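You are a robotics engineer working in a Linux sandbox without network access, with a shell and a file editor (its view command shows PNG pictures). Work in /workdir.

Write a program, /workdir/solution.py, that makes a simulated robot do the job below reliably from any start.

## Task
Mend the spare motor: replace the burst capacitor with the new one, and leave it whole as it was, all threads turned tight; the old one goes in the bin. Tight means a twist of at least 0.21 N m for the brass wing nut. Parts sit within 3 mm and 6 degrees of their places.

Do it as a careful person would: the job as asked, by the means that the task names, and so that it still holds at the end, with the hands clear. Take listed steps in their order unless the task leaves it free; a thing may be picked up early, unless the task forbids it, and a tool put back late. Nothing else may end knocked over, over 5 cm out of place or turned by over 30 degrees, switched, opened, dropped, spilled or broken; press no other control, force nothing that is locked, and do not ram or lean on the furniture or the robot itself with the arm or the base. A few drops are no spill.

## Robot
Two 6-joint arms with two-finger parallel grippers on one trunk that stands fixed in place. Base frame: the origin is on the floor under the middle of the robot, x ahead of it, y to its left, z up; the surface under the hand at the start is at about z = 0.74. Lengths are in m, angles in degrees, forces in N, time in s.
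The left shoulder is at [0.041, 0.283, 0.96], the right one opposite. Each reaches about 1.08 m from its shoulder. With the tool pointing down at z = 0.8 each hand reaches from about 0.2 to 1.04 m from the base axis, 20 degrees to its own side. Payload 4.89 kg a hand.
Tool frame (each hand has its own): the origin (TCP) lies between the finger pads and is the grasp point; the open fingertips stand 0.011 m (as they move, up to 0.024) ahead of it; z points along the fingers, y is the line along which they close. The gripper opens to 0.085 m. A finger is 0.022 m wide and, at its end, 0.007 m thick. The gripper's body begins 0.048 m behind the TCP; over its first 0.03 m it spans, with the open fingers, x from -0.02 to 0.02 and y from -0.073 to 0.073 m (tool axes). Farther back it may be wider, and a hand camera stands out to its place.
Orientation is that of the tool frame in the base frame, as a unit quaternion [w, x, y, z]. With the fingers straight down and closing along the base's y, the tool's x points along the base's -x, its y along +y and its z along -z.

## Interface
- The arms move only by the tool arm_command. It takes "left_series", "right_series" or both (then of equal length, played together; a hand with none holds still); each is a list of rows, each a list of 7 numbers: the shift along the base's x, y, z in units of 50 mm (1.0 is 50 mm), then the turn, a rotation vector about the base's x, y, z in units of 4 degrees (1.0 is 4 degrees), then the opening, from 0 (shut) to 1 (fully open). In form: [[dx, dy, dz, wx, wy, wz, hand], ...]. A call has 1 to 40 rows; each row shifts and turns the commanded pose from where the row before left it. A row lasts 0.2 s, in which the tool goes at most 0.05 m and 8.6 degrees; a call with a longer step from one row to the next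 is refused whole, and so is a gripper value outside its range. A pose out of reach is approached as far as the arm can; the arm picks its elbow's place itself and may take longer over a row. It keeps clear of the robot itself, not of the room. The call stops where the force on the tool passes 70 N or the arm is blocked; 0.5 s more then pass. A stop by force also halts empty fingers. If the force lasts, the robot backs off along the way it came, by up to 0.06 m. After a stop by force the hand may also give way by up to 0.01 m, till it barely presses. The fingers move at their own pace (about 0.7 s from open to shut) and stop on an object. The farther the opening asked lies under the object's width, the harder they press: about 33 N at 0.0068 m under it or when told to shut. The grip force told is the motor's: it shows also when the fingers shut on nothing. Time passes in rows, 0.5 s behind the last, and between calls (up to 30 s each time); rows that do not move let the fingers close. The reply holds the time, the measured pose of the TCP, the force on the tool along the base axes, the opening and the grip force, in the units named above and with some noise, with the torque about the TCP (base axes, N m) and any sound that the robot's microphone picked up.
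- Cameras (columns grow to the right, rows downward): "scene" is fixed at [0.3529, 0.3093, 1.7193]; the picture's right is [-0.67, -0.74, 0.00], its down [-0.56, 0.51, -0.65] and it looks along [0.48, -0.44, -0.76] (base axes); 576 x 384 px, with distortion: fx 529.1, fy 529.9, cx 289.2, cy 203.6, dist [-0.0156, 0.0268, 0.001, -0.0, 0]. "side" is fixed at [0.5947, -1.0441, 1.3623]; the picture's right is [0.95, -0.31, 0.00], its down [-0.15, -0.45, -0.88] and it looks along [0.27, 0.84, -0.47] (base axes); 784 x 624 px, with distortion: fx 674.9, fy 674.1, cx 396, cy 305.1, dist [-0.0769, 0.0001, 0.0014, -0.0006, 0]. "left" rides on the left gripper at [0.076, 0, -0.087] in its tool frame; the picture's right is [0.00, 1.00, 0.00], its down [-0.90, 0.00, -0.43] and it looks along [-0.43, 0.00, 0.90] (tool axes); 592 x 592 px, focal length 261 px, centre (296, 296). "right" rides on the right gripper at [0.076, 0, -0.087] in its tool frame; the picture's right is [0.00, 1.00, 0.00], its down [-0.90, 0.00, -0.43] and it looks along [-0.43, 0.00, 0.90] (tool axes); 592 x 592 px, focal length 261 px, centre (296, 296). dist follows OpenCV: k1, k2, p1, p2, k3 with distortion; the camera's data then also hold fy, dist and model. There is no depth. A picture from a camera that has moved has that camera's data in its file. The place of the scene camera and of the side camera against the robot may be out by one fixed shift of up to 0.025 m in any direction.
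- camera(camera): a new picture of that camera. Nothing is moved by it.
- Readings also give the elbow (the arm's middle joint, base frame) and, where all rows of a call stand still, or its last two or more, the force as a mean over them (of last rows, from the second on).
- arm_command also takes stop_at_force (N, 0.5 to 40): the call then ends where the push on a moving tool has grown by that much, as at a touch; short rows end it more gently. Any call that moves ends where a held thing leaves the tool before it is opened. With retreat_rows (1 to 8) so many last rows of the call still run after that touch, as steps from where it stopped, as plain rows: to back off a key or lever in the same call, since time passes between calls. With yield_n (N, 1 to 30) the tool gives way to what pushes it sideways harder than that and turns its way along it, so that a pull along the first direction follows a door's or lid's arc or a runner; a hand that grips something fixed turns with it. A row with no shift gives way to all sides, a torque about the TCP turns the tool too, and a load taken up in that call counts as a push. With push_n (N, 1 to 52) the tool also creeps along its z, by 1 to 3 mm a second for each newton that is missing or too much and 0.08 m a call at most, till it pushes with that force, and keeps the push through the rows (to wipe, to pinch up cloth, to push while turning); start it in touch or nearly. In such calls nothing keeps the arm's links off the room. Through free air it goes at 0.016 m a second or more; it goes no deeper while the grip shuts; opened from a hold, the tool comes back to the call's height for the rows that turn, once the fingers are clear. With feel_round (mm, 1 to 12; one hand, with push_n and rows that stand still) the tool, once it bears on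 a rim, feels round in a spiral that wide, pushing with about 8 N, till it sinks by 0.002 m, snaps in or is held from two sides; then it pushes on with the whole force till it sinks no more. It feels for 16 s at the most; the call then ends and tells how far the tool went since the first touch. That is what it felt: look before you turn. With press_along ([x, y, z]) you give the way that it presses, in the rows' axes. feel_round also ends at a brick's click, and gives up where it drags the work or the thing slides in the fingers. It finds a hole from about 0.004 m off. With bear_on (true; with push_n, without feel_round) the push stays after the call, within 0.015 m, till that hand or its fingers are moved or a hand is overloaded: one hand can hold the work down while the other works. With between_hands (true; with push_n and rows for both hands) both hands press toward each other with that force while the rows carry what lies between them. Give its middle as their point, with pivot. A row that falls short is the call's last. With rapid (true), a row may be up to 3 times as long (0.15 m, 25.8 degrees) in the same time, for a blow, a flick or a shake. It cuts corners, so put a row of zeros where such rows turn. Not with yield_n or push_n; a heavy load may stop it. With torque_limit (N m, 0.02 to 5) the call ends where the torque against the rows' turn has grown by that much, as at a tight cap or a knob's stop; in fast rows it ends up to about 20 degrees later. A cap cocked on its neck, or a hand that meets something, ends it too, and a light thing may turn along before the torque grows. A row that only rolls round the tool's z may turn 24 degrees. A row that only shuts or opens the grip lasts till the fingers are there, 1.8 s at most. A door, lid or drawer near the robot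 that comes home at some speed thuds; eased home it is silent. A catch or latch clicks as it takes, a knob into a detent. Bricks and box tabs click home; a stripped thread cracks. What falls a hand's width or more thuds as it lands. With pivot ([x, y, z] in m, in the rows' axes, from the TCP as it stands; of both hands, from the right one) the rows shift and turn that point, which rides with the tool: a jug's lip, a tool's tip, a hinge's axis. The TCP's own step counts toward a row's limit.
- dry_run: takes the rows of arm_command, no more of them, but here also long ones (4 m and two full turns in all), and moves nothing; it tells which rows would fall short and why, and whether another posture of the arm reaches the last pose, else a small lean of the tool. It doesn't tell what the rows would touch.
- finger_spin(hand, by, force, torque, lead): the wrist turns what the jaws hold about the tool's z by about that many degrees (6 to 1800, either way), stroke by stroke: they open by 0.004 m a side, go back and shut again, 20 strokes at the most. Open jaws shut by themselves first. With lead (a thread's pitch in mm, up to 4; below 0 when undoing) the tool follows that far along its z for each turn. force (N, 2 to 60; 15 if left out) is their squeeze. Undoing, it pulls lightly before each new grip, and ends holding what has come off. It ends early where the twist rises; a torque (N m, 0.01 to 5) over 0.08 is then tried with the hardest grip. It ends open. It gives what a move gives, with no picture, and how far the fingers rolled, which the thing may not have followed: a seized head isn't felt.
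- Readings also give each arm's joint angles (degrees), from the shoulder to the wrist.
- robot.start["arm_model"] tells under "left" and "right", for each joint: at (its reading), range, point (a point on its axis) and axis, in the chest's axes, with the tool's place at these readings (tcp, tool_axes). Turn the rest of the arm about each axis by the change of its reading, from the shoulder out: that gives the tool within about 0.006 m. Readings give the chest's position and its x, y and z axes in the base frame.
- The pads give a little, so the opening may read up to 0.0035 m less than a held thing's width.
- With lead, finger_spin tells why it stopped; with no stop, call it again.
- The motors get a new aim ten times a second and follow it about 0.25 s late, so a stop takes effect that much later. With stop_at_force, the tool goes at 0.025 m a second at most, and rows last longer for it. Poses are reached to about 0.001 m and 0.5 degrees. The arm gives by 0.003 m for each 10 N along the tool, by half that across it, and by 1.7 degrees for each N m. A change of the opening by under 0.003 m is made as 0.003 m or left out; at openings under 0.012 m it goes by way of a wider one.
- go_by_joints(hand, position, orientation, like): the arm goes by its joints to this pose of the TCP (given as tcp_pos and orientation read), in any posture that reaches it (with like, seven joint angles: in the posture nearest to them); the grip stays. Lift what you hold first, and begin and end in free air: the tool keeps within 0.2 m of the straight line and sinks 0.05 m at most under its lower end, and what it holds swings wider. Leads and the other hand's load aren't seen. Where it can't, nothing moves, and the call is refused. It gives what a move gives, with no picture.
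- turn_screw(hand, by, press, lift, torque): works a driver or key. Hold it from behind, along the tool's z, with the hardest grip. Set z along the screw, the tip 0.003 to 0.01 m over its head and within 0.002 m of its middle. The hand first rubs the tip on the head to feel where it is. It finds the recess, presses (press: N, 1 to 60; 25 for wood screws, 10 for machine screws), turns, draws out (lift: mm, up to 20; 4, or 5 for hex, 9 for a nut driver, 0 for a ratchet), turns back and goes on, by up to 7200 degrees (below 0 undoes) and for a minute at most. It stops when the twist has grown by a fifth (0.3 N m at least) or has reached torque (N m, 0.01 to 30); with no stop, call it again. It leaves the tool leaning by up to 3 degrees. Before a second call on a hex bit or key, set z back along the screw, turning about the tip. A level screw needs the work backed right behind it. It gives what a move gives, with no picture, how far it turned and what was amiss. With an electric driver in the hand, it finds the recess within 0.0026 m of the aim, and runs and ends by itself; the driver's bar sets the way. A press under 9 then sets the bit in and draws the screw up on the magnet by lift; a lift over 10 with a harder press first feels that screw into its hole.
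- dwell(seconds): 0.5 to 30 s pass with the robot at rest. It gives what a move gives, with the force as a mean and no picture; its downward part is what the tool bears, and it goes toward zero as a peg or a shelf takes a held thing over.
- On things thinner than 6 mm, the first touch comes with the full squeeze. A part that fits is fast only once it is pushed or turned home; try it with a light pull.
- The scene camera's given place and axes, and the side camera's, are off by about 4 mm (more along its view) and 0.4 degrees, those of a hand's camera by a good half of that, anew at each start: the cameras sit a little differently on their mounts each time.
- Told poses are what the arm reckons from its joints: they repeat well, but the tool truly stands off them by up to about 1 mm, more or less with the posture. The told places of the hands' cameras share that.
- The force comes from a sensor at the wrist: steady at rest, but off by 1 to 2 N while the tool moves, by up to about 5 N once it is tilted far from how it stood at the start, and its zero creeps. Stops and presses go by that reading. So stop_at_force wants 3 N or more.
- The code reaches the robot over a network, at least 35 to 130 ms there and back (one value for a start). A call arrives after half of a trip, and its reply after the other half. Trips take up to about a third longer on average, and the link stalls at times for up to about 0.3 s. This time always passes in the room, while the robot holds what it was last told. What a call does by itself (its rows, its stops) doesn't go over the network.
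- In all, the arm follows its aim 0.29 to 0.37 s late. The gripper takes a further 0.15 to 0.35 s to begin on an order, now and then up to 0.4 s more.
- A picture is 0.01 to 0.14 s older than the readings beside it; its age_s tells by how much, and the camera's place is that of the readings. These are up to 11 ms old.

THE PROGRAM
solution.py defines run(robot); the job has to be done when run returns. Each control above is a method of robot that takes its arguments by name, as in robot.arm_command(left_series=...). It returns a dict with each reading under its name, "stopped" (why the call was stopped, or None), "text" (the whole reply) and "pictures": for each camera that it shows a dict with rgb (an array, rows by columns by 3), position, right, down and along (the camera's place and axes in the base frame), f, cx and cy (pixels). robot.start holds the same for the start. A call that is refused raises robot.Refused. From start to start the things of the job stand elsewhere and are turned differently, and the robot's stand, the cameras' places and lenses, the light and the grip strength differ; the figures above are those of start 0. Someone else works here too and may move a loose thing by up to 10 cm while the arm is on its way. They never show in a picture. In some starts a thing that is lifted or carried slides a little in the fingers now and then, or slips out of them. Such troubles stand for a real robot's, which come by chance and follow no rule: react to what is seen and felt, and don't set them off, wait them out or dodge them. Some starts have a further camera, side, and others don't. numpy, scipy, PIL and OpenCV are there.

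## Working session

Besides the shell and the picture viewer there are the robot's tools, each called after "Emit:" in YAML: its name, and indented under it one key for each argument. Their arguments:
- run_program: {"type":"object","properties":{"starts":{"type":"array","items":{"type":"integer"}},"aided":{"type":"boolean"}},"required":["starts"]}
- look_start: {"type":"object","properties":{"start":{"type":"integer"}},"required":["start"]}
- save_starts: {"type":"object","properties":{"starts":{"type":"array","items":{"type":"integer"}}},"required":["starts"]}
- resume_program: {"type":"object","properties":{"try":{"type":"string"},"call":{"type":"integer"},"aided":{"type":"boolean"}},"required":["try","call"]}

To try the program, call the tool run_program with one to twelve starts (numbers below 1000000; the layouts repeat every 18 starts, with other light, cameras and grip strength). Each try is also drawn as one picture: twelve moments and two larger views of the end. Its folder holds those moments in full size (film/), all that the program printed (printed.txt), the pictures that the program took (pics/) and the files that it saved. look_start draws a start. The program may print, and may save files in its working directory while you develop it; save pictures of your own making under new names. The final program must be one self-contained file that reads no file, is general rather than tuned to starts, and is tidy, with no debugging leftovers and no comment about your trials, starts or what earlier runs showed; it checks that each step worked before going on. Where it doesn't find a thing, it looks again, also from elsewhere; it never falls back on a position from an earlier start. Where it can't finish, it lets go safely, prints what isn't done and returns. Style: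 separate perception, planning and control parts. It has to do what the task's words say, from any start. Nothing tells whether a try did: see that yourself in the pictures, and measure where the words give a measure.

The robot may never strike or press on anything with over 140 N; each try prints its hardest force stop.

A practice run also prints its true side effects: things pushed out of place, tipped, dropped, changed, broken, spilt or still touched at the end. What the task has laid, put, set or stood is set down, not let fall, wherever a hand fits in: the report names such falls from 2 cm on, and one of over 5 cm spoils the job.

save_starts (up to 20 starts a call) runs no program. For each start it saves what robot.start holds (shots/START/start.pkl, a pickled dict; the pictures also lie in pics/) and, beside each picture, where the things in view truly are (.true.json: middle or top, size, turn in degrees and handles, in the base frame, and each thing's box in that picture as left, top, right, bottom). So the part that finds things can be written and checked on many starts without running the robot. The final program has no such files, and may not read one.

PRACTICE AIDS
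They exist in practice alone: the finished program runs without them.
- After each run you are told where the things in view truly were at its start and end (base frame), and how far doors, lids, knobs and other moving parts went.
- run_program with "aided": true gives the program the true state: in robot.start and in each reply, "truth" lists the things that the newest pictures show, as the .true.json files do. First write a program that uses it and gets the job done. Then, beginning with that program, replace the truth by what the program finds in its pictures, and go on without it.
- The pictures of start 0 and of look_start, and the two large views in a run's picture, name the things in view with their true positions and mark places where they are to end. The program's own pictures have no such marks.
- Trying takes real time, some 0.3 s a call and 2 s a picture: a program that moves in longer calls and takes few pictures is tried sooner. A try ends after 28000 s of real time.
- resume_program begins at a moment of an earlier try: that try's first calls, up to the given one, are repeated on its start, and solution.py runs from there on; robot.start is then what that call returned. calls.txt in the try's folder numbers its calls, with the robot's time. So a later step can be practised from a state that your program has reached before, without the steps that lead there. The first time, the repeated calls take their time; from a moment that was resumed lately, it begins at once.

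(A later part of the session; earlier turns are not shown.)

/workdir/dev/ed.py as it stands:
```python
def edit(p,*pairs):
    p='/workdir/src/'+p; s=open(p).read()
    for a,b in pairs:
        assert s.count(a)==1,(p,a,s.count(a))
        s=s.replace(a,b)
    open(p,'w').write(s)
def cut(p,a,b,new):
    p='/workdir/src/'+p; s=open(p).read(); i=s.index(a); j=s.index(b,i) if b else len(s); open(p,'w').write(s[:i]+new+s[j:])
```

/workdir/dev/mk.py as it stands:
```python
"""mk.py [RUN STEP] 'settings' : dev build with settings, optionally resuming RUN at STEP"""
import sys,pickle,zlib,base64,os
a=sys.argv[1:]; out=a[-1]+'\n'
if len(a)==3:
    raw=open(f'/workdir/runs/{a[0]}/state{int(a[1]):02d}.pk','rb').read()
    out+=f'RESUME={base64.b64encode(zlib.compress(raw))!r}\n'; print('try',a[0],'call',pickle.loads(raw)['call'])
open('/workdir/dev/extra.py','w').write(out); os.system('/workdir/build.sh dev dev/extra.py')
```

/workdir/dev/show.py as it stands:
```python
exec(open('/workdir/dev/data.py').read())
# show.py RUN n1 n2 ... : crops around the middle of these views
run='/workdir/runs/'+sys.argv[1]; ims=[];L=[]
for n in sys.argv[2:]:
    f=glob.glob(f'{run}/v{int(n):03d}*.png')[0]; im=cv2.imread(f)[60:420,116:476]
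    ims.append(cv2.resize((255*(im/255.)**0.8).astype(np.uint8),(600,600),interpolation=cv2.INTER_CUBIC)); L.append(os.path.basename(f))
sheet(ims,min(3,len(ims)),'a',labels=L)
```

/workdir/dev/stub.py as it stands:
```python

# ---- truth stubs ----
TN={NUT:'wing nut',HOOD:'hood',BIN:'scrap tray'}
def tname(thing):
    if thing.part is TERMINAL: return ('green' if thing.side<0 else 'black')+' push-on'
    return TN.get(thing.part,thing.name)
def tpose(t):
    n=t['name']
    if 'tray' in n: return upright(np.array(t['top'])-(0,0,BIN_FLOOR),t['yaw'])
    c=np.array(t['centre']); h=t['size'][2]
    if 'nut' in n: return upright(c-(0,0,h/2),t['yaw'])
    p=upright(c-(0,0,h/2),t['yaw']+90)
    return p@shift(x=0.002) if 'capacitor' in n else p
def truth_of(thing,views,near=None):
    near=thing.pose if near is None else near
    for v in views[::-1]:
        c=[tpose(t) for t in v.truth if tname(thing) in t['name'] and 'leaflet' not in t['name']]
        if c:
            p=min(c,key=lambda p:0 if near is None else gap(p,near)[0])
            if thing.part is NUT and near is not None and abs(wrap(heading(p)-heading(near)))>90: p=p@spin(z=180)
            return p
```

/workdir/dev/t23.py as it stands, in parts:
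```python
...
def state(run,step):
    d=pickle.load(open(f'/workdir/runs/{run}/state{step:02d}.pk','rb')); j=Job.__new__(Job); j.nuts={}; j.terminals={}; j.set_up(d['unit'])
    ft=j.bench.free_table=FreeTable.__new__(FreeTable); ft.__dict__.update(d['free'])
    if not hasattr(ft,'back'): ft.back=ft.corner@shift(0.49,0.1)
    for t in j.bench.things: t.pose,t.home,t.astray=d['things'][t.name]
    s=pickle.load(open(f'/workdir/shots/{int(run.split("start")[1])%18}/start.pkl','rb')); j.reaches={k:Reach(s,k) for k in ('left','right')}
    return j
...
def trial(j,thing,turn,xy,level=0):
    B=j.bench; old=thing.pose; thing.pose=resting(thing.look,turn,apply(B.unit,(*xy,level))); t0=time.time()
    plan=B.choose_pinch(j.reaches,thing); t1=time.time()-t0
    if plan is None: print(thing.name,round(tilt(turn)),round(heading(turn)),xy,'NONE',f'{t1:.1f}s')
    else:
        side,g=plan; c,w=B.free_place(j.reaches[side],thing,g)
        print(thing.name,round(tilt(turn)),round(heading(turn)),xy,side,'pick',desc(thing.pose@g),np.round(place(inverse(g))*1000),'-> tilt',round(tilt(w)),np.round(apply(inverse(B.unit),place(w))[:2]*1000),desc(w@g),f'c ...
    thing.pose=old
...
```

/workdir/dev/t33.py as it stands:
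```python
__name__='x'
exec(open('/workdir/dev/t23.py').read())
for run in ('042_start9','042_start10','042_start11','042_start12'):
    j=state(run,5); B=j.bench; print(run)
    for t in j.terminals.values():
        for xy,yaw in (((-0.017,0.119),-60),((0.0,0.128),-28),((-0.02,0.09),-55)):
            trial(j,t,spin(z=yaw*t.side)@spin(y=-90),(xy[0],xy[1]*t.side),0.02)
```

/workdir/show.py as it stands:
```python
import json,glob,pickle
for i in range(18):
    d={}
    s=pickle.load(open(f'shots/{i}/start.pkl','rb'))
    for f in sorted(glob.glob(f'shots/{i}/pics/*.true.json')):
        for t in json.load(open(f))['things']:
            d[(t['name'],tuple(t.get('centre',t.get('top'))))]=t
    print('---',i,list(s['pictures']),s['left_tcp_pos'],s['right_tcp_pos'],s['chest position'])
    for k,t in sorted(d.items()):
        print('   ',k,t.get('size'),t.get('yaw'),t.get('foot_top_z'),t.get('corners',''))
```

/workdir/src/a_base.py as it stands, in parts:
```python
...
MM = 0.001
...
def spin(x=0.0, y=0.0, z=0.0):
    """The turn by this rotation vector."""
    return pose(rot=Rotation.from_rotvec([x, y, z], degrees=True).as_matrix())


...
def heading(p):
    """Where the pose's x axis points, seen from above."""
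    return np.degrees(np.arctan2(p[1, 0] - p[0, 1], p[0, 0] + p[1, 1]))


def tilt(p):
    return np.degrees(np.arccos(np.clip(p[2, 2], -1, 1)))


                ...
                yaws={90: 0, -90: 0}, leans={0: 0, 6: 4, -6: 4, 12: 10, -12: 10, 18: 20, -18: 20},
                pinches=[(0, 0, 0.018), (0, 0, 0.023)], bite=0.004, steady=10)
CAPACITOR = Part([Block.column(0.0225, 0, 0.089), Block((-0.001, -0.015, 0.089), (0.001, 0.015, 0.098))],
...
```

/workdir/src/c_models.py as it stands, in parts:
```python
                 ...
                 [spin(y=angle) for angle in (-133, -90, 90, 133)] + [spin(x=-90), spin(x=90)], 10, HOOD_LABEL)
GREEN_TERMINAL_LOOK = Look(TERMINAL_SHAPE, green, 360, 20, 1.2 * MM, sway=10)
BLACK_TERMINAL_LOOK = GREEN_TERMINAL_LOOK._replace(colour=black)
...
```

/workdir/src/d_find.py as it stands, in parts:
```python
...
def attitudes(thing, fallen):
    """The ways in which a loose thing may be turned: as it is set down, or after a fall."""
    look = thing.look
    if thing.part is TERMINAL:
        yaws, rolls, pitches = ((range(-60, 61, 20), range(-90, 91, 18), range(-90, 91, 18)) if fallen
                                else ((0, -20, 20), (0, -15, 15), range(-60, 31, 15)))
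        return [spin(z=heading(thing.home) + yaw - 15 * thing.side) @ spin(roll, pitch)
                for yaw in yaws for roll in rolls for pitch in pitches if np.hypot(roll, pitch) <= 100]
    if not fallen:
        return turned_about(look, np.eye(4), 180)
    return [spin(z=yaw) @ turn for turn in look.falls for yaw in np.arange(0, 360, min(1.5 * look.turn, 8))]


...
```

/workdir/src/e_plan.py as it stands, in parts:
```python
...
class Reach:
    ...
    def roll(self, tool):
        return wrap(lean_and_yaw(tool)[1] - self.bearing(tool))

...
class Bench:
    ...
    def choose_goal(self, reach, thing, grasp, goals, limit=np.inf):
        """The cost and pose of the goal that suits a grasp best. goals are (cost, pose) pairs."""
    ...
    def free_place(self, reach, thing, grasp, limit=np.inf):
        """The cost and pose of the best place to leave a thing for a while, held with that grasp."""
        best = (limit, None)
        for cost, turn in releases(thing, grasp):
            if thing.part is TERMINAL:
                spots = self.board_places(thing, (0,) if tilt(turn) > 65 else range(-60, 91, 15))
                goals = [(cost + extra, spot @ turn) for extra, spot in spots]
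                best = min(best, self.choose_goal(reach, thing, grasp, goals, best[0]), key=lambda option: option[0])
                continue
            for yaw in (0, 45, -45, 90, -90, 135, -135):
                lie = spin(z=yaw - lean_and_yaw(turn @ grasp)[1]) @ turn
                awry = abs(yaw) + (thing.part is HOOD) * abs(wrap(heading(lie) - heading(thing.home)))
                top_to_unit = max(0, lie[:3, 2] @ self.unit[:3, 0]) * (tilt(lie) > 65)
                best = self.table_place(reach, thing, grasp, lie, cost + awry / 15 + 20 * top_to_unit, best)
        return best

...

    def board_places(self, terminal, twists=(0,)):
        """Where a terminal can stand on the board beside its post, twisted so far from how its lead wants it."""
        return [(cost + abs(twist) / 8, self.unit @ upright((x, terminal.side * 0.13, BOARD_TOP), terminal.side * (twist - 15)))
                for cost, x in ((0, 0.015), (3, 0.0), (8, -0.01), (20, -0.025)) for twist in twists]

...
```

```bash
cd /workdir && grep "LOOK\|find \|lower p\|held\|adjusted" runs/043_start12/log.txt | sed -n '12,34p' | sed -E 's/ e=\[[^]]*\]//; s/the force.*//' | cut -c1-200; python dev/show.py 043_start12 10 11 12 33 34 37
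```

```text
  held right terminal [-0.1  0.  -0.1] 0.0 [0.42, 0.42] 0.1s ERR [-0.1  0.6  2.3] -2.1
531 r unplug>make_ready>move_aside>park>set_down>lower p=[ 849.  -281.2  790.9] yaw=16.5 lean=[  5.8 -19.3] F=[-0.5, -0.9, -0.2] Mz=-0.01 w=12.0 h=-84.5  
  LOOK 007_r_unplug-examine right terminal [([0.855, -0.277, 0.766], -56.0, 90)]
  LOOK 008_r_unplug-examine right terminal [([0.855, -0.277, 0.766], -56.0, 90)]
  find right terminal (0.015, 0.015) [ 844.  -285.1  768.4] y29.5 t83 [0.55, 0.55, 0.55, 0.44, 0.44, 0.67, 0.67, 0.67, 0.67, 0.45, 0.45, 0.45] 4.3s ERR [-0.5 -0.6  4.1] -4.5
  LOOK 009_r_unplug-grip right terminal [([0.855, -0.277, 0.766], -56.0, 90)]
  adjusted right terminal [ 842.1 -286.2  768.4] y28.7 t83 [0.52] 0.0s ERR [-2.3 -1.8  4.1] -5.3
  LOOK 010_r_unplug-bring right terminal [([0.857, -0.279, 0.791], -69.0, 90)]
  held right terminal [ 0.9 -0.   0.7] 0.0 [0.28, 0.38] 0.1s ERR [-2.3 -1.4  4.1] -5.9
574 r unplug>make_ready>move_aside>park>set_down>lower p=[ 856.9 -279.4  790.5] yaw=21.0 lean=[ 11. -28.] F=[-1.8, -1.5, -0.5] Mz=0.03 w=12.0 h=-86.6  
  LOOK 011_r_unplug-examine right terminal [([0.857, -0.276, 0.766], -56.0, 90)]
  LOOK 012_r_unplug-examine right terminal [([0.857, -0.276, 0.766], -56.0, 90)]
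  find right terminal (0.015, 0.015) [ 867.8 -269.   769. ] y38.2 t100 [0.49, 0.49, 0.49, 0.44, 0.44, 0.43, 0.61, 0.61, 0.61, 0.61, 0.46, 0.46, 0.46] 4.6s ERR [ 0.2 -0.2  0.8] 4.2
  LOOK 013_r_unplug-grip right terminal [([0.857, -0.276, 0.766], -56.0, 90)]
  adjusted right terminal [ 867.3 -268.7  769. ] y39.9 t100 [0.63] 0.1s ERR [-0.1 -0.2  0.8] 5.9
608 r unplug>make_ready>move_aside>grip>lower p=[ 842.9 -286.   784.8] yaw=-143.5 lean=[ 29.9 -40.4] F=[-2.8, -1.6, 0.6] Mz=-0.06 w=30.0   
  LOOK 014_r_unplug-bring right terminal [([0.846, -0.281, 0.797], -155.0, 1)]
  held right terminal [-0.1  0.  -0.4] 0.0 [0.54, 0.45] 0.1s ERR [ 0.3 -0.1  1.5] 4.7
629 r unplug>make_ready>move_aside>park>set_down>lower p=[ 853.6 -296.2  790.9] yaw=116.0 lean=[35.6 16.9] F=[-0.7, -0.5, 2.3] Mz=-0.2 w=12.0 h=-92.9  
  LOOK 015_r_unplug-examine right terminal [([0.854, -0.284, 0.773], 171.0, 0)]
  LOOK 016_r_unplug-examine right terminal [([0.854, -0.284, 0.773], 171.0, 0)]
  find right terminal (0.015, 0.015) [ 854.3 -282.9  761.6] y79.9 t3 [0.41, 0.41, 0.41, 0.36, 0.36, 0.36, 0.57, 0.57, 0.57, 0.41, 0.41, 0.41] 4.1s ERR [0.1 0.5 1.6] 178.9
  LOOK 017_r_unplug-bring left terminal [([0.87, -0.02, 0.797], -105.0, 0)]
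```

View /workdir/v/a.png

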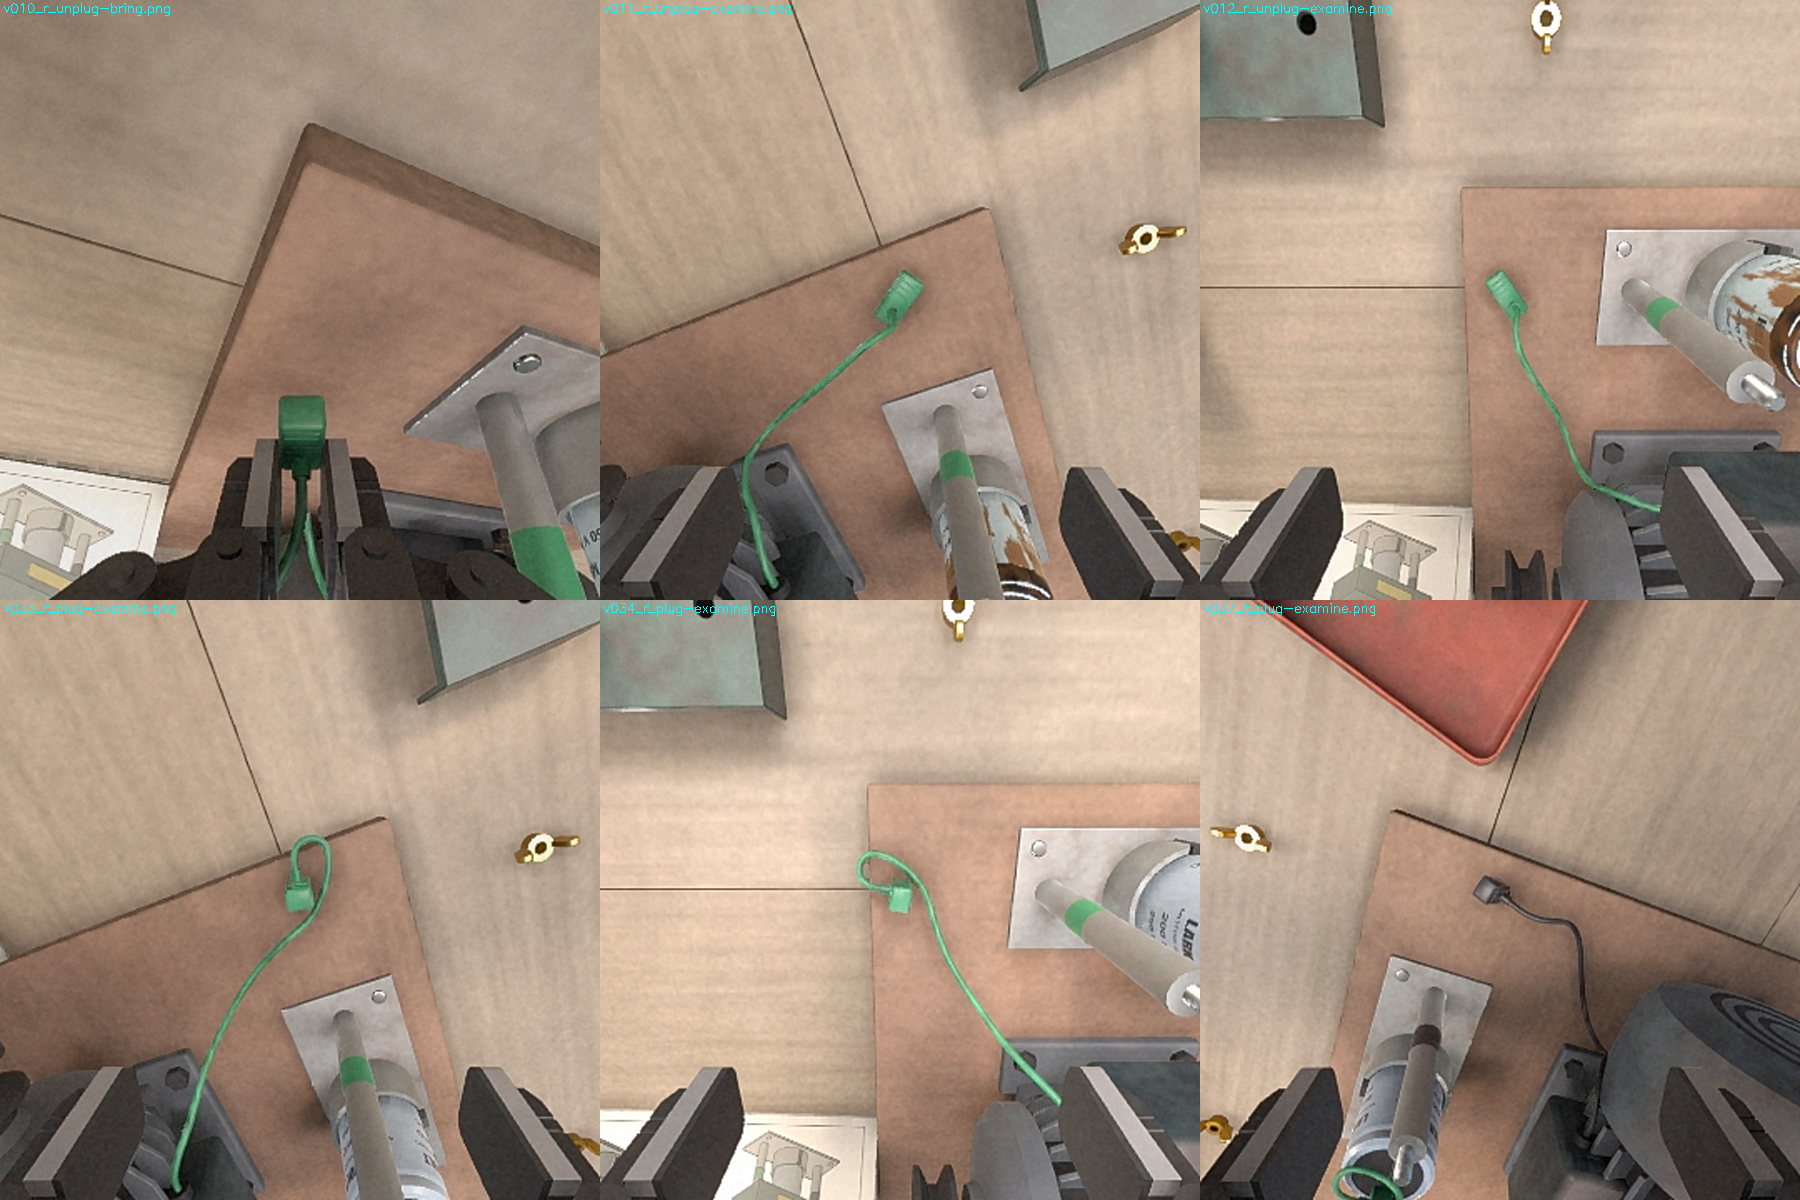

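```bash
cd /workdir && cat > /tmp/e.py <<'E'
exec(open('/workdir/dev/ed.py').read())
edit('d_find.py',
('''range(-90, 91, 18), range(-90, 91, 18)) if fallen
                                else ((0, -20, 20), (0, -15, 15), range(-60, 31, 15)))
        return [spin(z=heading(thing.home) + yaw - 15 * thing.side) @ spin(roll, pitch)
''','''range(-90, 91, 18), range(-90, 55, 18)) if fallen
                                else ((0, -20, 20), (0, -15, 15), range(-60, 31, 15)))
        return [spin(z=heading(thing.pose) + yaw) @ spin(roll, pitch)
'''))
edit('e_plan.py',
('''                spots = self.board_places(thing, (0,) if tilt(turn) > 65 else range(-60, 91, 15))
                goals = [(cost + extra, spot @ turn) for extra, spot in spots]
''','''                spots = self.board_places(thing, (0,) if tilt(turn) > 65 else range(-60, 91, 15))
                goals = [(cost + extra, spot @ turn) for extra, spot in spots      # without winding up its lead
                         if abs(reach.roll(spot @ turn @ grasp) - reach.roll(thing.pose @ grasp)) < 180]
'''))
edit('c_models.py',('TERMINAL_SHAPE, green, 360, 20, 1.2 * MM, sway=10)','TERMINAL_SHAPE, green, 360, 20, 1.2 * MM, sway=10)'))
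E
python /tmp/e.py; sed -i 's/trial(j,t,spin(z=yaw\*t.side)@spin(y=-90)/trial(j,t,spin(z=yaw*t.side)@spin(y=-95)/' dev/t33.py; python dev/t33.py | cut -c1-150
```

```text
042_start9
right terminal 95 60 (-0.017, -0.119) right pick lean 0 yaw 60 [-30.   0.  19.] -> tilt 90 [   3. -127.] lean 5 yaw 15 c=76 2.3s
right terminal 95 28 (0.0, -0.128) right pick lean 20 yaw 28 [-10.  -0.  25.] -> tilt 90 [  13. -127.] lean 15 yaw 15 c=70 3.3s
right terminal 95 55 (-0.02, -0.09) right pick lean 30 yaw 55 [-9.  0. 28.] -> tilt 90 [  28. -127.] lean 25 yaw 15 c=69 2.9s
left terminal 95 -60 (-0.017, 0.119) left pick lean 30 yaw -60 [-14.   0.  30.] -> tilt 90 [ 28. 127.] lean 25 yaw -15 c=63 2.5s
left terminal 95 -28 (0.0, 0.128) left pick lean 30 yaw -28 [-14.  -0.  30.] -> tilt 90 [ 28. 127.] lean 25 yaw -15 c=63 4.3s
left terminal 95 -55 (-0.02, 0.09) left pick lean 30 yaw -55 [-14.   0.  30.] -> tilt 90 [ 28. 127.] lean 25 yaw -15 c=63 3.0s
042_start10
right terminal 95 60 (-0.017, -0.119) right pick lean 30 yaw 60 [-14.   0.  30.] -> tilt 90 [  28. -127.] lean 25 yaw 15 c=63 2.2s
right terminal 95 28 (0.0, -0.128) right pick lean 50 yaw 28 [-9.  0. 37.] -> tilt 10 [   1. -132.] lean 35 yaw -75 c=18 3.6s
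right terminal 95 55 (-0.02, -0.09) right pick lean 30 yaw 55 [-14.   0.  30.] -> tilt 90 [  28. -127.] lean 25 yaw 15 c=63 2.8s
left terminal 95 -60 (-0.017, 0.119) left pick lean 40 yaw -60 [-8. -0. 31.] -> tilt 10 [ -8. 132.] lean 45 yaw 45 c=30 1.9s
left terminal 95 -28 (0.0, 0.128) left pick lean 50 yaw -28 [-6.  0. 33.] -> tilt 10 [ 16. 132.] lean 35 yaw 75 c=15 2.7s
left terminal 95 -55 (-0.02, 0.09) left pick lean 40 yaw -55 [-8.  0. 31.] -> tilt 10 [ -8. 132.] lean 45 yaw 45 c=30 2.0s
042_start11
right terminal 95 60 (-0.017, -0.119) right pick lean 30 yaw 60 [-14.  -0.  30.] -> tilt 90 [  28. -127.] lean 25 yaw 15 c=63 1.8s
right terminal 95 28 (0.0, -0.128) right pick lean 50 yaw 28 [-6.  0. 33.] -> tilt 10 [   1. -132.] lean 35 yaw -75 c=19 3.0s
right terminal 95 55 (-0.02, -0.09) right pick lean 30 yaw 55 [-14.   0.  30.] -> tilt 90 [  28. -127.] lean 25 yaw 15 c=63 3.2s
left terminal 95 -60 (-0.017, 0.119) left pick lean 30 yaw -60 [-14.  -0.  30.] -> tilt 90 [ 28. 127.] lean 25 yaw -15 c=63 2.6s
left terminal 95 -28 (0.0, 0.128) left pick lean 30 yaw -28 [-9. -0. 28.] -> tilt 90 [ 13. 127.] lean 25 yaw -15 c=64 4.8s
left terminal 95 -55 (-0.02, 0.09) left pick lean 30 yaw -55 [-9.  0. 28.] -> tilt 90 [ 13. 127.] lean 25 yaw -15 c=64 3.7s
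042_start12
right terminal 95 60 (-0.017, -0.119) right pick lean 30 yaw 60 [-14.   0.  30.] -> tilt 90 [  28. -127.] lean 25 yaw 15 c=63 2.2s
right terminal 95 28 (0.0, -0.128) right pick lean 30 yaw 28 [-14.   0.  30.] -> tilt 90 [  28. -127.] lean 25 yaw 15 c=63 3.7s
right terminal 95 55 (-0.02, -0.09) right pick lean 30 yaw 55 [-14.  -0.  30.] -> tilt 90 [  28. -127.] lean 25 yaw 15 c=63 3.5s
left terminal 95 -60 (-0.017, 0.119) left pick lean 30 yaw -60 [-9. -0. 28.] -> tilt 90 [ 28. 127.] lean 25 yaw -15 c=69 2.6s
left terminal 95 -28 (0.0, 0.128) left pick lean 20 yaw -28 [-10.   0.  25.] -> tilt 90 [ 13. 127.] lean 15 yaw -15 c=72 3.3s
left terminal 95 -55 (-0.02, 0.09) left pick lean 20 yaw -55 [-15.  -0.  27.] -> tilt 90 [ 13. 127.] lean 15 yaw -15 c=71 3.1s
```

```bash
cd /workdir && sed -i 's/pinches=\[(0, 0, 0.018), (0, 0, 0.023)\], bite=0.004, steady=10/pinches=[(0, 0, 0.018), (0, 0, 0.023)], bite=0.004, steady=15/' src/a_base.py && cat > dev/t33.py <<'E'
__name__='x'
exec(open('/workdir/dev/t23.py').read())
for run in ('042_start9','042_start11','042_start12'):
    j=state(run,5); B=j.bench; print(run)
    for t in j.terminals.values():
        for xy,yaw in (((0.02,0.128),-28),((-0.0,0.128),-28),((-0.025,0.128),-28),((-0.025,0.128),-15)):
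            trial(j,t,spin(z=yaw*t.side)@spin(y=-92),(xy[0],xy[1]*t.side),0.02)
E
python dev/t33.py | cut -c1-150
```

```text
042_start9
right terminal 92 28 (0.02, -0.128) right pick lean 20 yaw 28 [-18.  -0.  28.] -> tilt 90 [  28. -127.] lean 18 yaw 15 c=69 4.6s
right terminal 92 28 (-0.0, -0.128) right pick lean 10 yaw 28 [-19.  -0.  24.] -> tilt 90 [  13. -127.] lean 8 yaw 15 c=71 3.8s
right terminal 92 28 (-0.025, -0.128) right pick lean 50 yaw 28 [-5.  0. 34.] -> tilt 15 [   1. -133.] lean 27 yaw -75 c=19 5.6s
right terminal 92 15 (-0.025, -0.128) right pick lean 50 yaw 15 [-5.  0. 34.] -> tilt 15 [   1. -133.] lean 27 yaw -75 c=19 5.4s
left terminal 92 -28 (0.02, 0.128) left pick lean 30 yaw -28 [-9.  0. 29.] -> tilt 15 [ -8. 132.] lean 47 yaw 45 c=32 5.2s
left terminal 92 -28 (-0.0, 0.128) left pick lean 30 yaw -28 [-9.  0. 29.] -> tilt 15 [ -8. 132.] lean 47 yaw 45 c=32 5.2s
left terminal 92 -28 (-0.025, 0.128) left pick lean 30 yaw -28 [-9. -0. 29.] -> tilt 15 [ -8. 132.] lean 47 yaw 45 c=32 4.7s
left terminal 92 -15 (-0.025, 0.128) left pick lean 30 yaw -15 [-9.  0. 29.] -> tilt 15 [ -8. 132.] lean 47 yaw 45 c=32 3.6s
042_start11
right terminal 92 28 (0.02, -0.128) right pick lean 50 yaw 28 [-5.  0. 34.] -> tilt 5 [   0. -131.] lean 37 yaw -75 c=17 3.4s
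right terminal 92 28 (-0.0, -0.128) right pick lean 50 yaw 28 [-5.  0. 34.] -> tilt 5 [   0. -131.] lean 37 yaw -75 c=17 3.6s
right terminal 92 28 (-0.025, -0.128) right pick lean 50 yaw 28 [-5.  0. 34.] -> tilt 5 [   0. -131.] lean 37 yaw -75 c=17 3.2s
right terminal 92 15 (-0.025, -0.128) right pick lean 50 yaw 15 [-5.  0. 34.] -> tilt 5 [   0. -131.] lean 37 yaw -75 c=17 3.0s
left terminal 92 -28 (0.02, 0.128) left pick lean 30 yaw -28 [-13.   0.  32.] -> tilt 90 [ 28. 127.] lean 28 yaw -15 c=62 4.8s
left terminal 92 -28 (-0.0, 0.128) left pick lean 30 yaw -28 [-13.   0.  32.] -> tilt 90 [ 28. 127.] lean 28 yaw -15 c=62 5.1s
left terminal 92 -28 (-0.025, 0.128) left pick lean 30 yaw -28 [-13.   0.  32.] -> tilt 90 [ 28. 127.] lean 28 yaw -15 c=62 4.2s
left terminal 92 -15 (-0.025, 0.128) left pick lean 50 yaw -15 [-5.  0. 34.] -> tilt 5 [ 15. 131.] lean 37 yaw 75 c=15 3.8s
042_start12
right terminal 92 28 (0.02, -0.128) right pick lean 30 yaw 28 [-9. -0. 29.] -> tilt 15 [  -8. -133.] lean 47 yaw -60 c=29 4.3s
right terminal 92 28 (-0.0, -0.128) right pick lean 30 yaw 28 [-9. -0. 29.] -> tilt 15 [  -8. -133.] lean 47 yaw -60 c=29 3.9s
right terminal 92 28 (-0.025, -0.128) right pick lean 30 yaw 28 [-9. -0. 29.] -> tilt 15 [  -8. -133.] lean 47 yaw -60 c=29 3.7s
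right terminal 92 15 (-0.025, -0.128) right pick lean 30 yaw 15 [-9. -0. 29.] -> tilt 15 [  -8. -133.] lean 47 yaw -60 c=29 3.8s
left terminal 92 -28 (0.02, 0.128) left pick lean 20 yaw -28 [-15.  -0.  28.] -> tilt 90 [ 13. 127.] lean 18 yaw -15 c=72 3.5s
left terminal 92 -28 (-0.0, 0.128) right pick lean 10 yaw -28 [-16.  -0.  24.] -> tilt 90 [  3. 127.] lean 8 yaw -15 c=73 3.6s
left terminal 92 -28 (-0.025, 0.128) right pick lean 10 yaw -28 [-14.  -0.  23.] -> tilt 90 [  3. 127.] lean 8 yaw -15 c=74 3.5s
left terminal 92 -15 (-0.025, 0.128) left pick lean 40 yaw -15 [-11.   0.  35.] -> tilt 15 [ 16. 133.] lean 37 yaw 75 c=24 4.0s
```

```bash
cd /workdir && cat > /tmp/e.py <<'E'
exec(open('/workdir/dev/ed.py').read())
edit('e_plan.py',
('''                spots = self.board_places(thing, (0,) if tilt(turn) > 65 else range(-60, 91, 15))
                goals = [(cost + extra, spot @ turn) for extra, spot in spots      # without winding up its lead
                         if abs(reach.roll(spot @ turn @ grasp) - reach.roll(thing.pose @ grasp)) < 180]
                best = min(best, self.choose_goal(reach, thing, grasp, goals, best[0]), key=lambda option: option[0])
''','''                best = self.board_place(reach, thing, grasp, turn, cost, best)
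'''),
('''    def board_places(self, terminal, twists''','''    def board_place(self, reach, terminal, grasp, turn, base_cost, best):
        """As table_place, for a terminal. Its lead must not wind up, and lying it is best got at in front."""
        spots = self.board_places(terminal, (15,))[-1:] if tilt(turn) > 65 else self.board_places(terminal, range(-60, 91, 15))
        goals = [(base_cost + cost, spot @ turn) for cost, spot in spots
                 if abs(reach.roll(spot @ turn @ grasp) - reach.roll(terminal.pose @ grasp)) < 180]
        return min(best, self.choose_goal(reach, terminal, grasp, goals, best[0]), key=lambda option: option[0])

    def board_places(self, terminal, twists'''))
E
python /tmp/e.py; python dev/mk.py 'DROPS={5:1,6:1,9:1,10:1}; LAST=10; SEED=2'
```

```text
2120 solution.py
```

Emit:
run_program:
  starts: [9,10,11,12]
  aided: true

```text
start 9: the program ran to its end; ended at 658 s after 248 calls; force stops 0; side effects: none; picture: runs/044_start9/film.png
truly, at the start (base frame, m): new capacitor middle [0.728, -0.283, 0.789], turned 179.0 degrees; green terminal hood middle [0.755, -0.05, 0.881], turned -90.0 degrees; brass wing nut middle [0.755, 0.006, 0.9], turned -90.0 degrees; brass wing nut middle [0.755, -0.106, 0.9], turned -90.0 degrees; burst capacitor middle [0.753, -0.05, 0.813], turned -90.0 degrees; scrap tray top [0.864, 0.227, 0.744], turned -113.0 degrees; black motor lead middle [0.81, 0.004, 0.829]; green motor lead middle [0.81, -0.105, 0.829]
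truly, at the end (base frame, m): new capacitor middle [0.728, -0.283, 0.789], turned 179.0 degrees; green terminal hood middle [0.645, 0.213, 0.773], turned -90.0 degrees; black push-on terminal middle [0.737, 0.047, 0.765], turned -153.0 degrees; green push-on terminal middle [0.767, -0.181, 0.774], turned -77.0 degrees; brass wing nut middle [0.633, 0.058, 0.749], turned 0.0 degrees; brass wing nut middle [0.633, -0.158, 0.749], turned -180.0 degrees; burst capacitor middle [0.753, -0.05, 0.813], turned -90.0 degrees; scrap tray top [0.864, 0.227, 0.744], turned -113.0 degrees
  drop right terminal [ -0. -12. 138.]
  trouble: the right terminal slipped out of the fingers 460
  drop left terminal [ 35.  90. 147.]
  trouble: the left terminal slipped out of the fingers 537
  trouble: no hand can get at the left terminal 547
  trouble: no hand can get at the left terminal 567
  trouble: no hand can get at the left terminal 589
  trouble: no hand can get at the left terminal 612
  trouble: no hand can get at the left terminal 634
Stopped because no hand can get at the left terminal. Not done: pull the left terminal; put the burst capacitor in the bin; seat the new capacitor; push on the right terminal; push on the left terminal.

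start 10: the program ran to its end; ended at 781 s after 287 calls; force stops 0; side effects: none; picture: runs/044_start10/film.png
truly, at the start (base frame, m): new capacitor middle [0.726, -0.028, 0.789], turned -70.0 degrees; green terminal hood middle [0.805, 0.0, 0.881], turned -90.0 degrees; brass wing nut middle [0.805, 0.056, 0.9], turned -90.0 degrees; brass wing nut middle [0.805, -0.056, 0.9], turned -90.0 degrees; burst capacitor middle [0.803, 0.0, 0.813], turned -90.0 degrees; scrap tray top [0.905, 0.336, 0.744], turned -71.0 degrees; green motor lead middle [0.86, -0.055, 0.829]
truly, at the end (base frame, m): new capacitor middle [0.726, -0.028, 0.789], turned -70.0 degrees; green terminal hood middle [0.802, -0.288, 0.773], turned -90.0 degrees; black push-on terminal middle [0.848, -0.009, 0.768], turned -165.0 degrees; green push-on terminal middle [0.814, -0.136, 0.774], turned 47.0 degrees; brass wing nut middle [0.682, 0.108, 0.749], turned 0.0 degrees; brass wing nut middle [0.695, -0.156, 0.749], turned 0.0 degrees; burst capacitor middle [0.803, 0.0, 0.813], turned -90.0 degrees; scrap tray top [0.905, 0.336, 0.744], turned -71.0 degrees
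  drop right terminal [  14. -130.   85.]
  trouble: the right terminal slipped out of the fingers 483
  drop left terminal [ 35.  30. 147.]
  trouble: the left terminal slipped out of the fingers 604
  trouble: no hand can get at the left terminal 614
  trouble: no hand can get at the left terminal 648
  trouble: the jaws missed the left terminal 704
  trouble: the jaws missed the left terminal 738
  trouble: the jaws missed the left terminal 769
Stopped because the jaws missed the left terminal. Not done: pull the left terminal; put the burst capacitor in the bin; seat the new capacitor; push on the right terminal; push on the left terminal.

start 11: the program ran to its end; ended at 1238 s after 467 calls; force stops 0; side effects: none; picture: runs/044_start11/film.png
truly, at the start (base frame, m): new capacitor middle [0.731, 0.032, 0.789], turned 160.0 degrees; green terminal hood middle [0.855, 0.0, 0.881], turned -90.0 degrees; brass wing nut middle [0.855, 0.056, 0.9], turned -90.0 degrees; brass wing nut middle [0.855, -0.056, 0.9], turned -90.0 degrees; burst capacitor middle [0.853, 0.0, 0.813], turned -90.0 degrees; scrap tray top [0.928, 0.32, 0.744], turned -111.0 degrees
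truly, at the end (base frame, m): new capacitor middle [0.853, 0.0, 0.813], turned -90.0 degrees; green terminal hood middle [0.758, 0.288, 0.773], turned -90.0 degrees; black push-on terminal middle [0.855, 0.125, 0.774], turned -164.0 degrees; green push-on terminal middle [0.872, -0.135, 0.765], turned 52.0 degrees; brass wing nut middle [0.746, 0.156, 0.749], turned 0.0 degrees; brass wing nut middle [0.732, -0.108, 0.749], turned -180.0 degrees; burst capacitor middle [0.939, 0.324, 0.793], turned -90.0 degrees
  drop right terminal [ 31. -98. 143.]
  trouble: the right terminal slipped out of the fingers 480
  drop left terminal [ 27. 106. 139.]
  trouble: the left terminal slipped out of the fingers 640
  trouble: the jaws missed the right terminal 1045
  trouble: the right terminal is not where it was 1118
  trouble: the right terminal is not where it was 1145
  trouble: the right terminal is not where it was 1172
  trouble: the right terminal is not where it was 1199
  trouble: the right terminal is not where it was 1226
Stopped because the right terminal is not where it was. Not done: push on the right terminal; push on the left terminal.

start 12: the program ran to its end; ended at 1569 s after 567 calls; force stops 4, the hardest at 91 N; side effects: none; picture: runs/044_start12/film.png
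truly, at the start (base frame, m): new capacitor middle [0.884, -0.492, 0.789], turned -114.0 degrees; green terminal hood middle [0.855, -0.15, 0.881], turned -90.0 degrees; brass wing nut middle [0.855, -0.094, 0.9], turned -90.0 degrees; brass wing nut middle [0.855, -0.206, 0.9], turned -90.0 degrees; burst capacitor middle [0.853, -0.15, 0.813], turned -90.0 degrees; scrap tray top [0.799, 0.121, 0.744], turned -103.0 degrees; bin middle [0.799, 0.121, 0.765], turned -103.0 degrees
truly, at the end (base frame, m): new capacitor middle [0.853, -0.15, 0.813], turned -90.0 degrees; green terminal hood middle [0.745, -0.413, 0.773], turned -89.0 degrees; black push-on terminal middle [0.85, 0.014, 0.752], turned -176.0 degrees; green push-on terminal middle [0.855, -0.162, 0.866], turned -89.0 degrees; brass wing nut middle [0.733, -0.042, 0.749], turned -180.0 degrees; brass wing nut middle [0.733, -0.258, 0.749], turned -180.0 degrees; burst capacitor middle [0.798, 0.124, 0.793], turned -134.0 degrees; scrap tray top [0.799, 0.121, 0.744], turned -103.0 degrees
  drop right terminal [  20. -122.  131.]
  trouble: the right terminal slipped out of the fingers 444
  drop left terminal [ 15. 130.  75.]
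  trouble: the left terminal slipped out of the fingers 712
  drop right terminal [ 14. -18. 148.]
  trouble: the right terminal slipped out of the fingers 1051
  trouble: no hand can get at the right terminal 1061
  drop left terminal [  2. 137. 127.]
  trouble: the left terminal slipped out of the fingers 1351
  trouble: no hand can get at the left terminal 1363
  trouble: the right hand was stopped in row 8 (right hand): the force on the tool passed its limit at 81 N (the readings 1416
  trouble: the right hand was stopped in row 7 (right hand): the force on the tool passed its limit at 83 N (the readings 1462
  trouble: the right hand was stopped in row 8 (right hand): the force on the tool passed its limit at 91 N (the readings 1510
  trouble: the right hand was stopped in row 8 (right hand): the force on the tool passed its limit at 91 N (the readings 1557
Stopped because the right hand was stopped in row 8 (right hand): the force on the tool passed its limit at 91 N (the readings are from after the stop); the commanded pose is now the measured one. Not done: push on the left terminal.
```

```bash
cd /workdir && ls && wc -l src/*.py && cat build.sh && cat dev/lg.sh && ls runs | tail -12
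```

```text
__pycache__
build.sh
dev
e1.py
e10.py
e11.py
e12.py
e2.py
e3.py
e4.py
e5.py
e6.py
e7.py
e8.py
e9.py
geo.py
lib.py
mont.py
pics
runs
shots
show.py
solution.py
src
src_old1
src_old2
start0
v
  228 src/a_base.py
  255 src/b_fit.py
   92 src/c_models.py
  247 src/d_find.py
  448 src/e_plan.py
  144 src/f_hand.py
  260 src/g_work.py
  307 src/h_job.py
 1981 total
#!/bin/bash
# build.sh [stub|dev|final]
cd /workdir
case $1 in

dev) cat src/[a-y]_*.py dev/stub.py dev/hooks.py $2 > solution.py;;
*) cat src/[a-y]_*.py > solution.py;;
esac
python -m py_compile solution.py && wc -l solution.py
#!/bin/bash
# lg.sh RUN PATTERN N : short log from the first match on
awk "/$2/{f=1} f" /workdir/runs/$1/log.txt | grep -v "travel p=\|run_down\|tighten p=\|unscrew" | sed -E 's/ e=\[[^]]*\]//; s/Mz=[-0-9.]+ //; s/the force on the tool changed.*/TOUCH/; s/(fit_nut|make_ready|move_aside)>//g' | cut -c1-${4:-190} | head -${3:-40}
041_start7
041_start8
041_start9
042_start10
042_start11
042_start12
042_start9
043_start12
044_start10
044_start11
044_start12
044_start9
```

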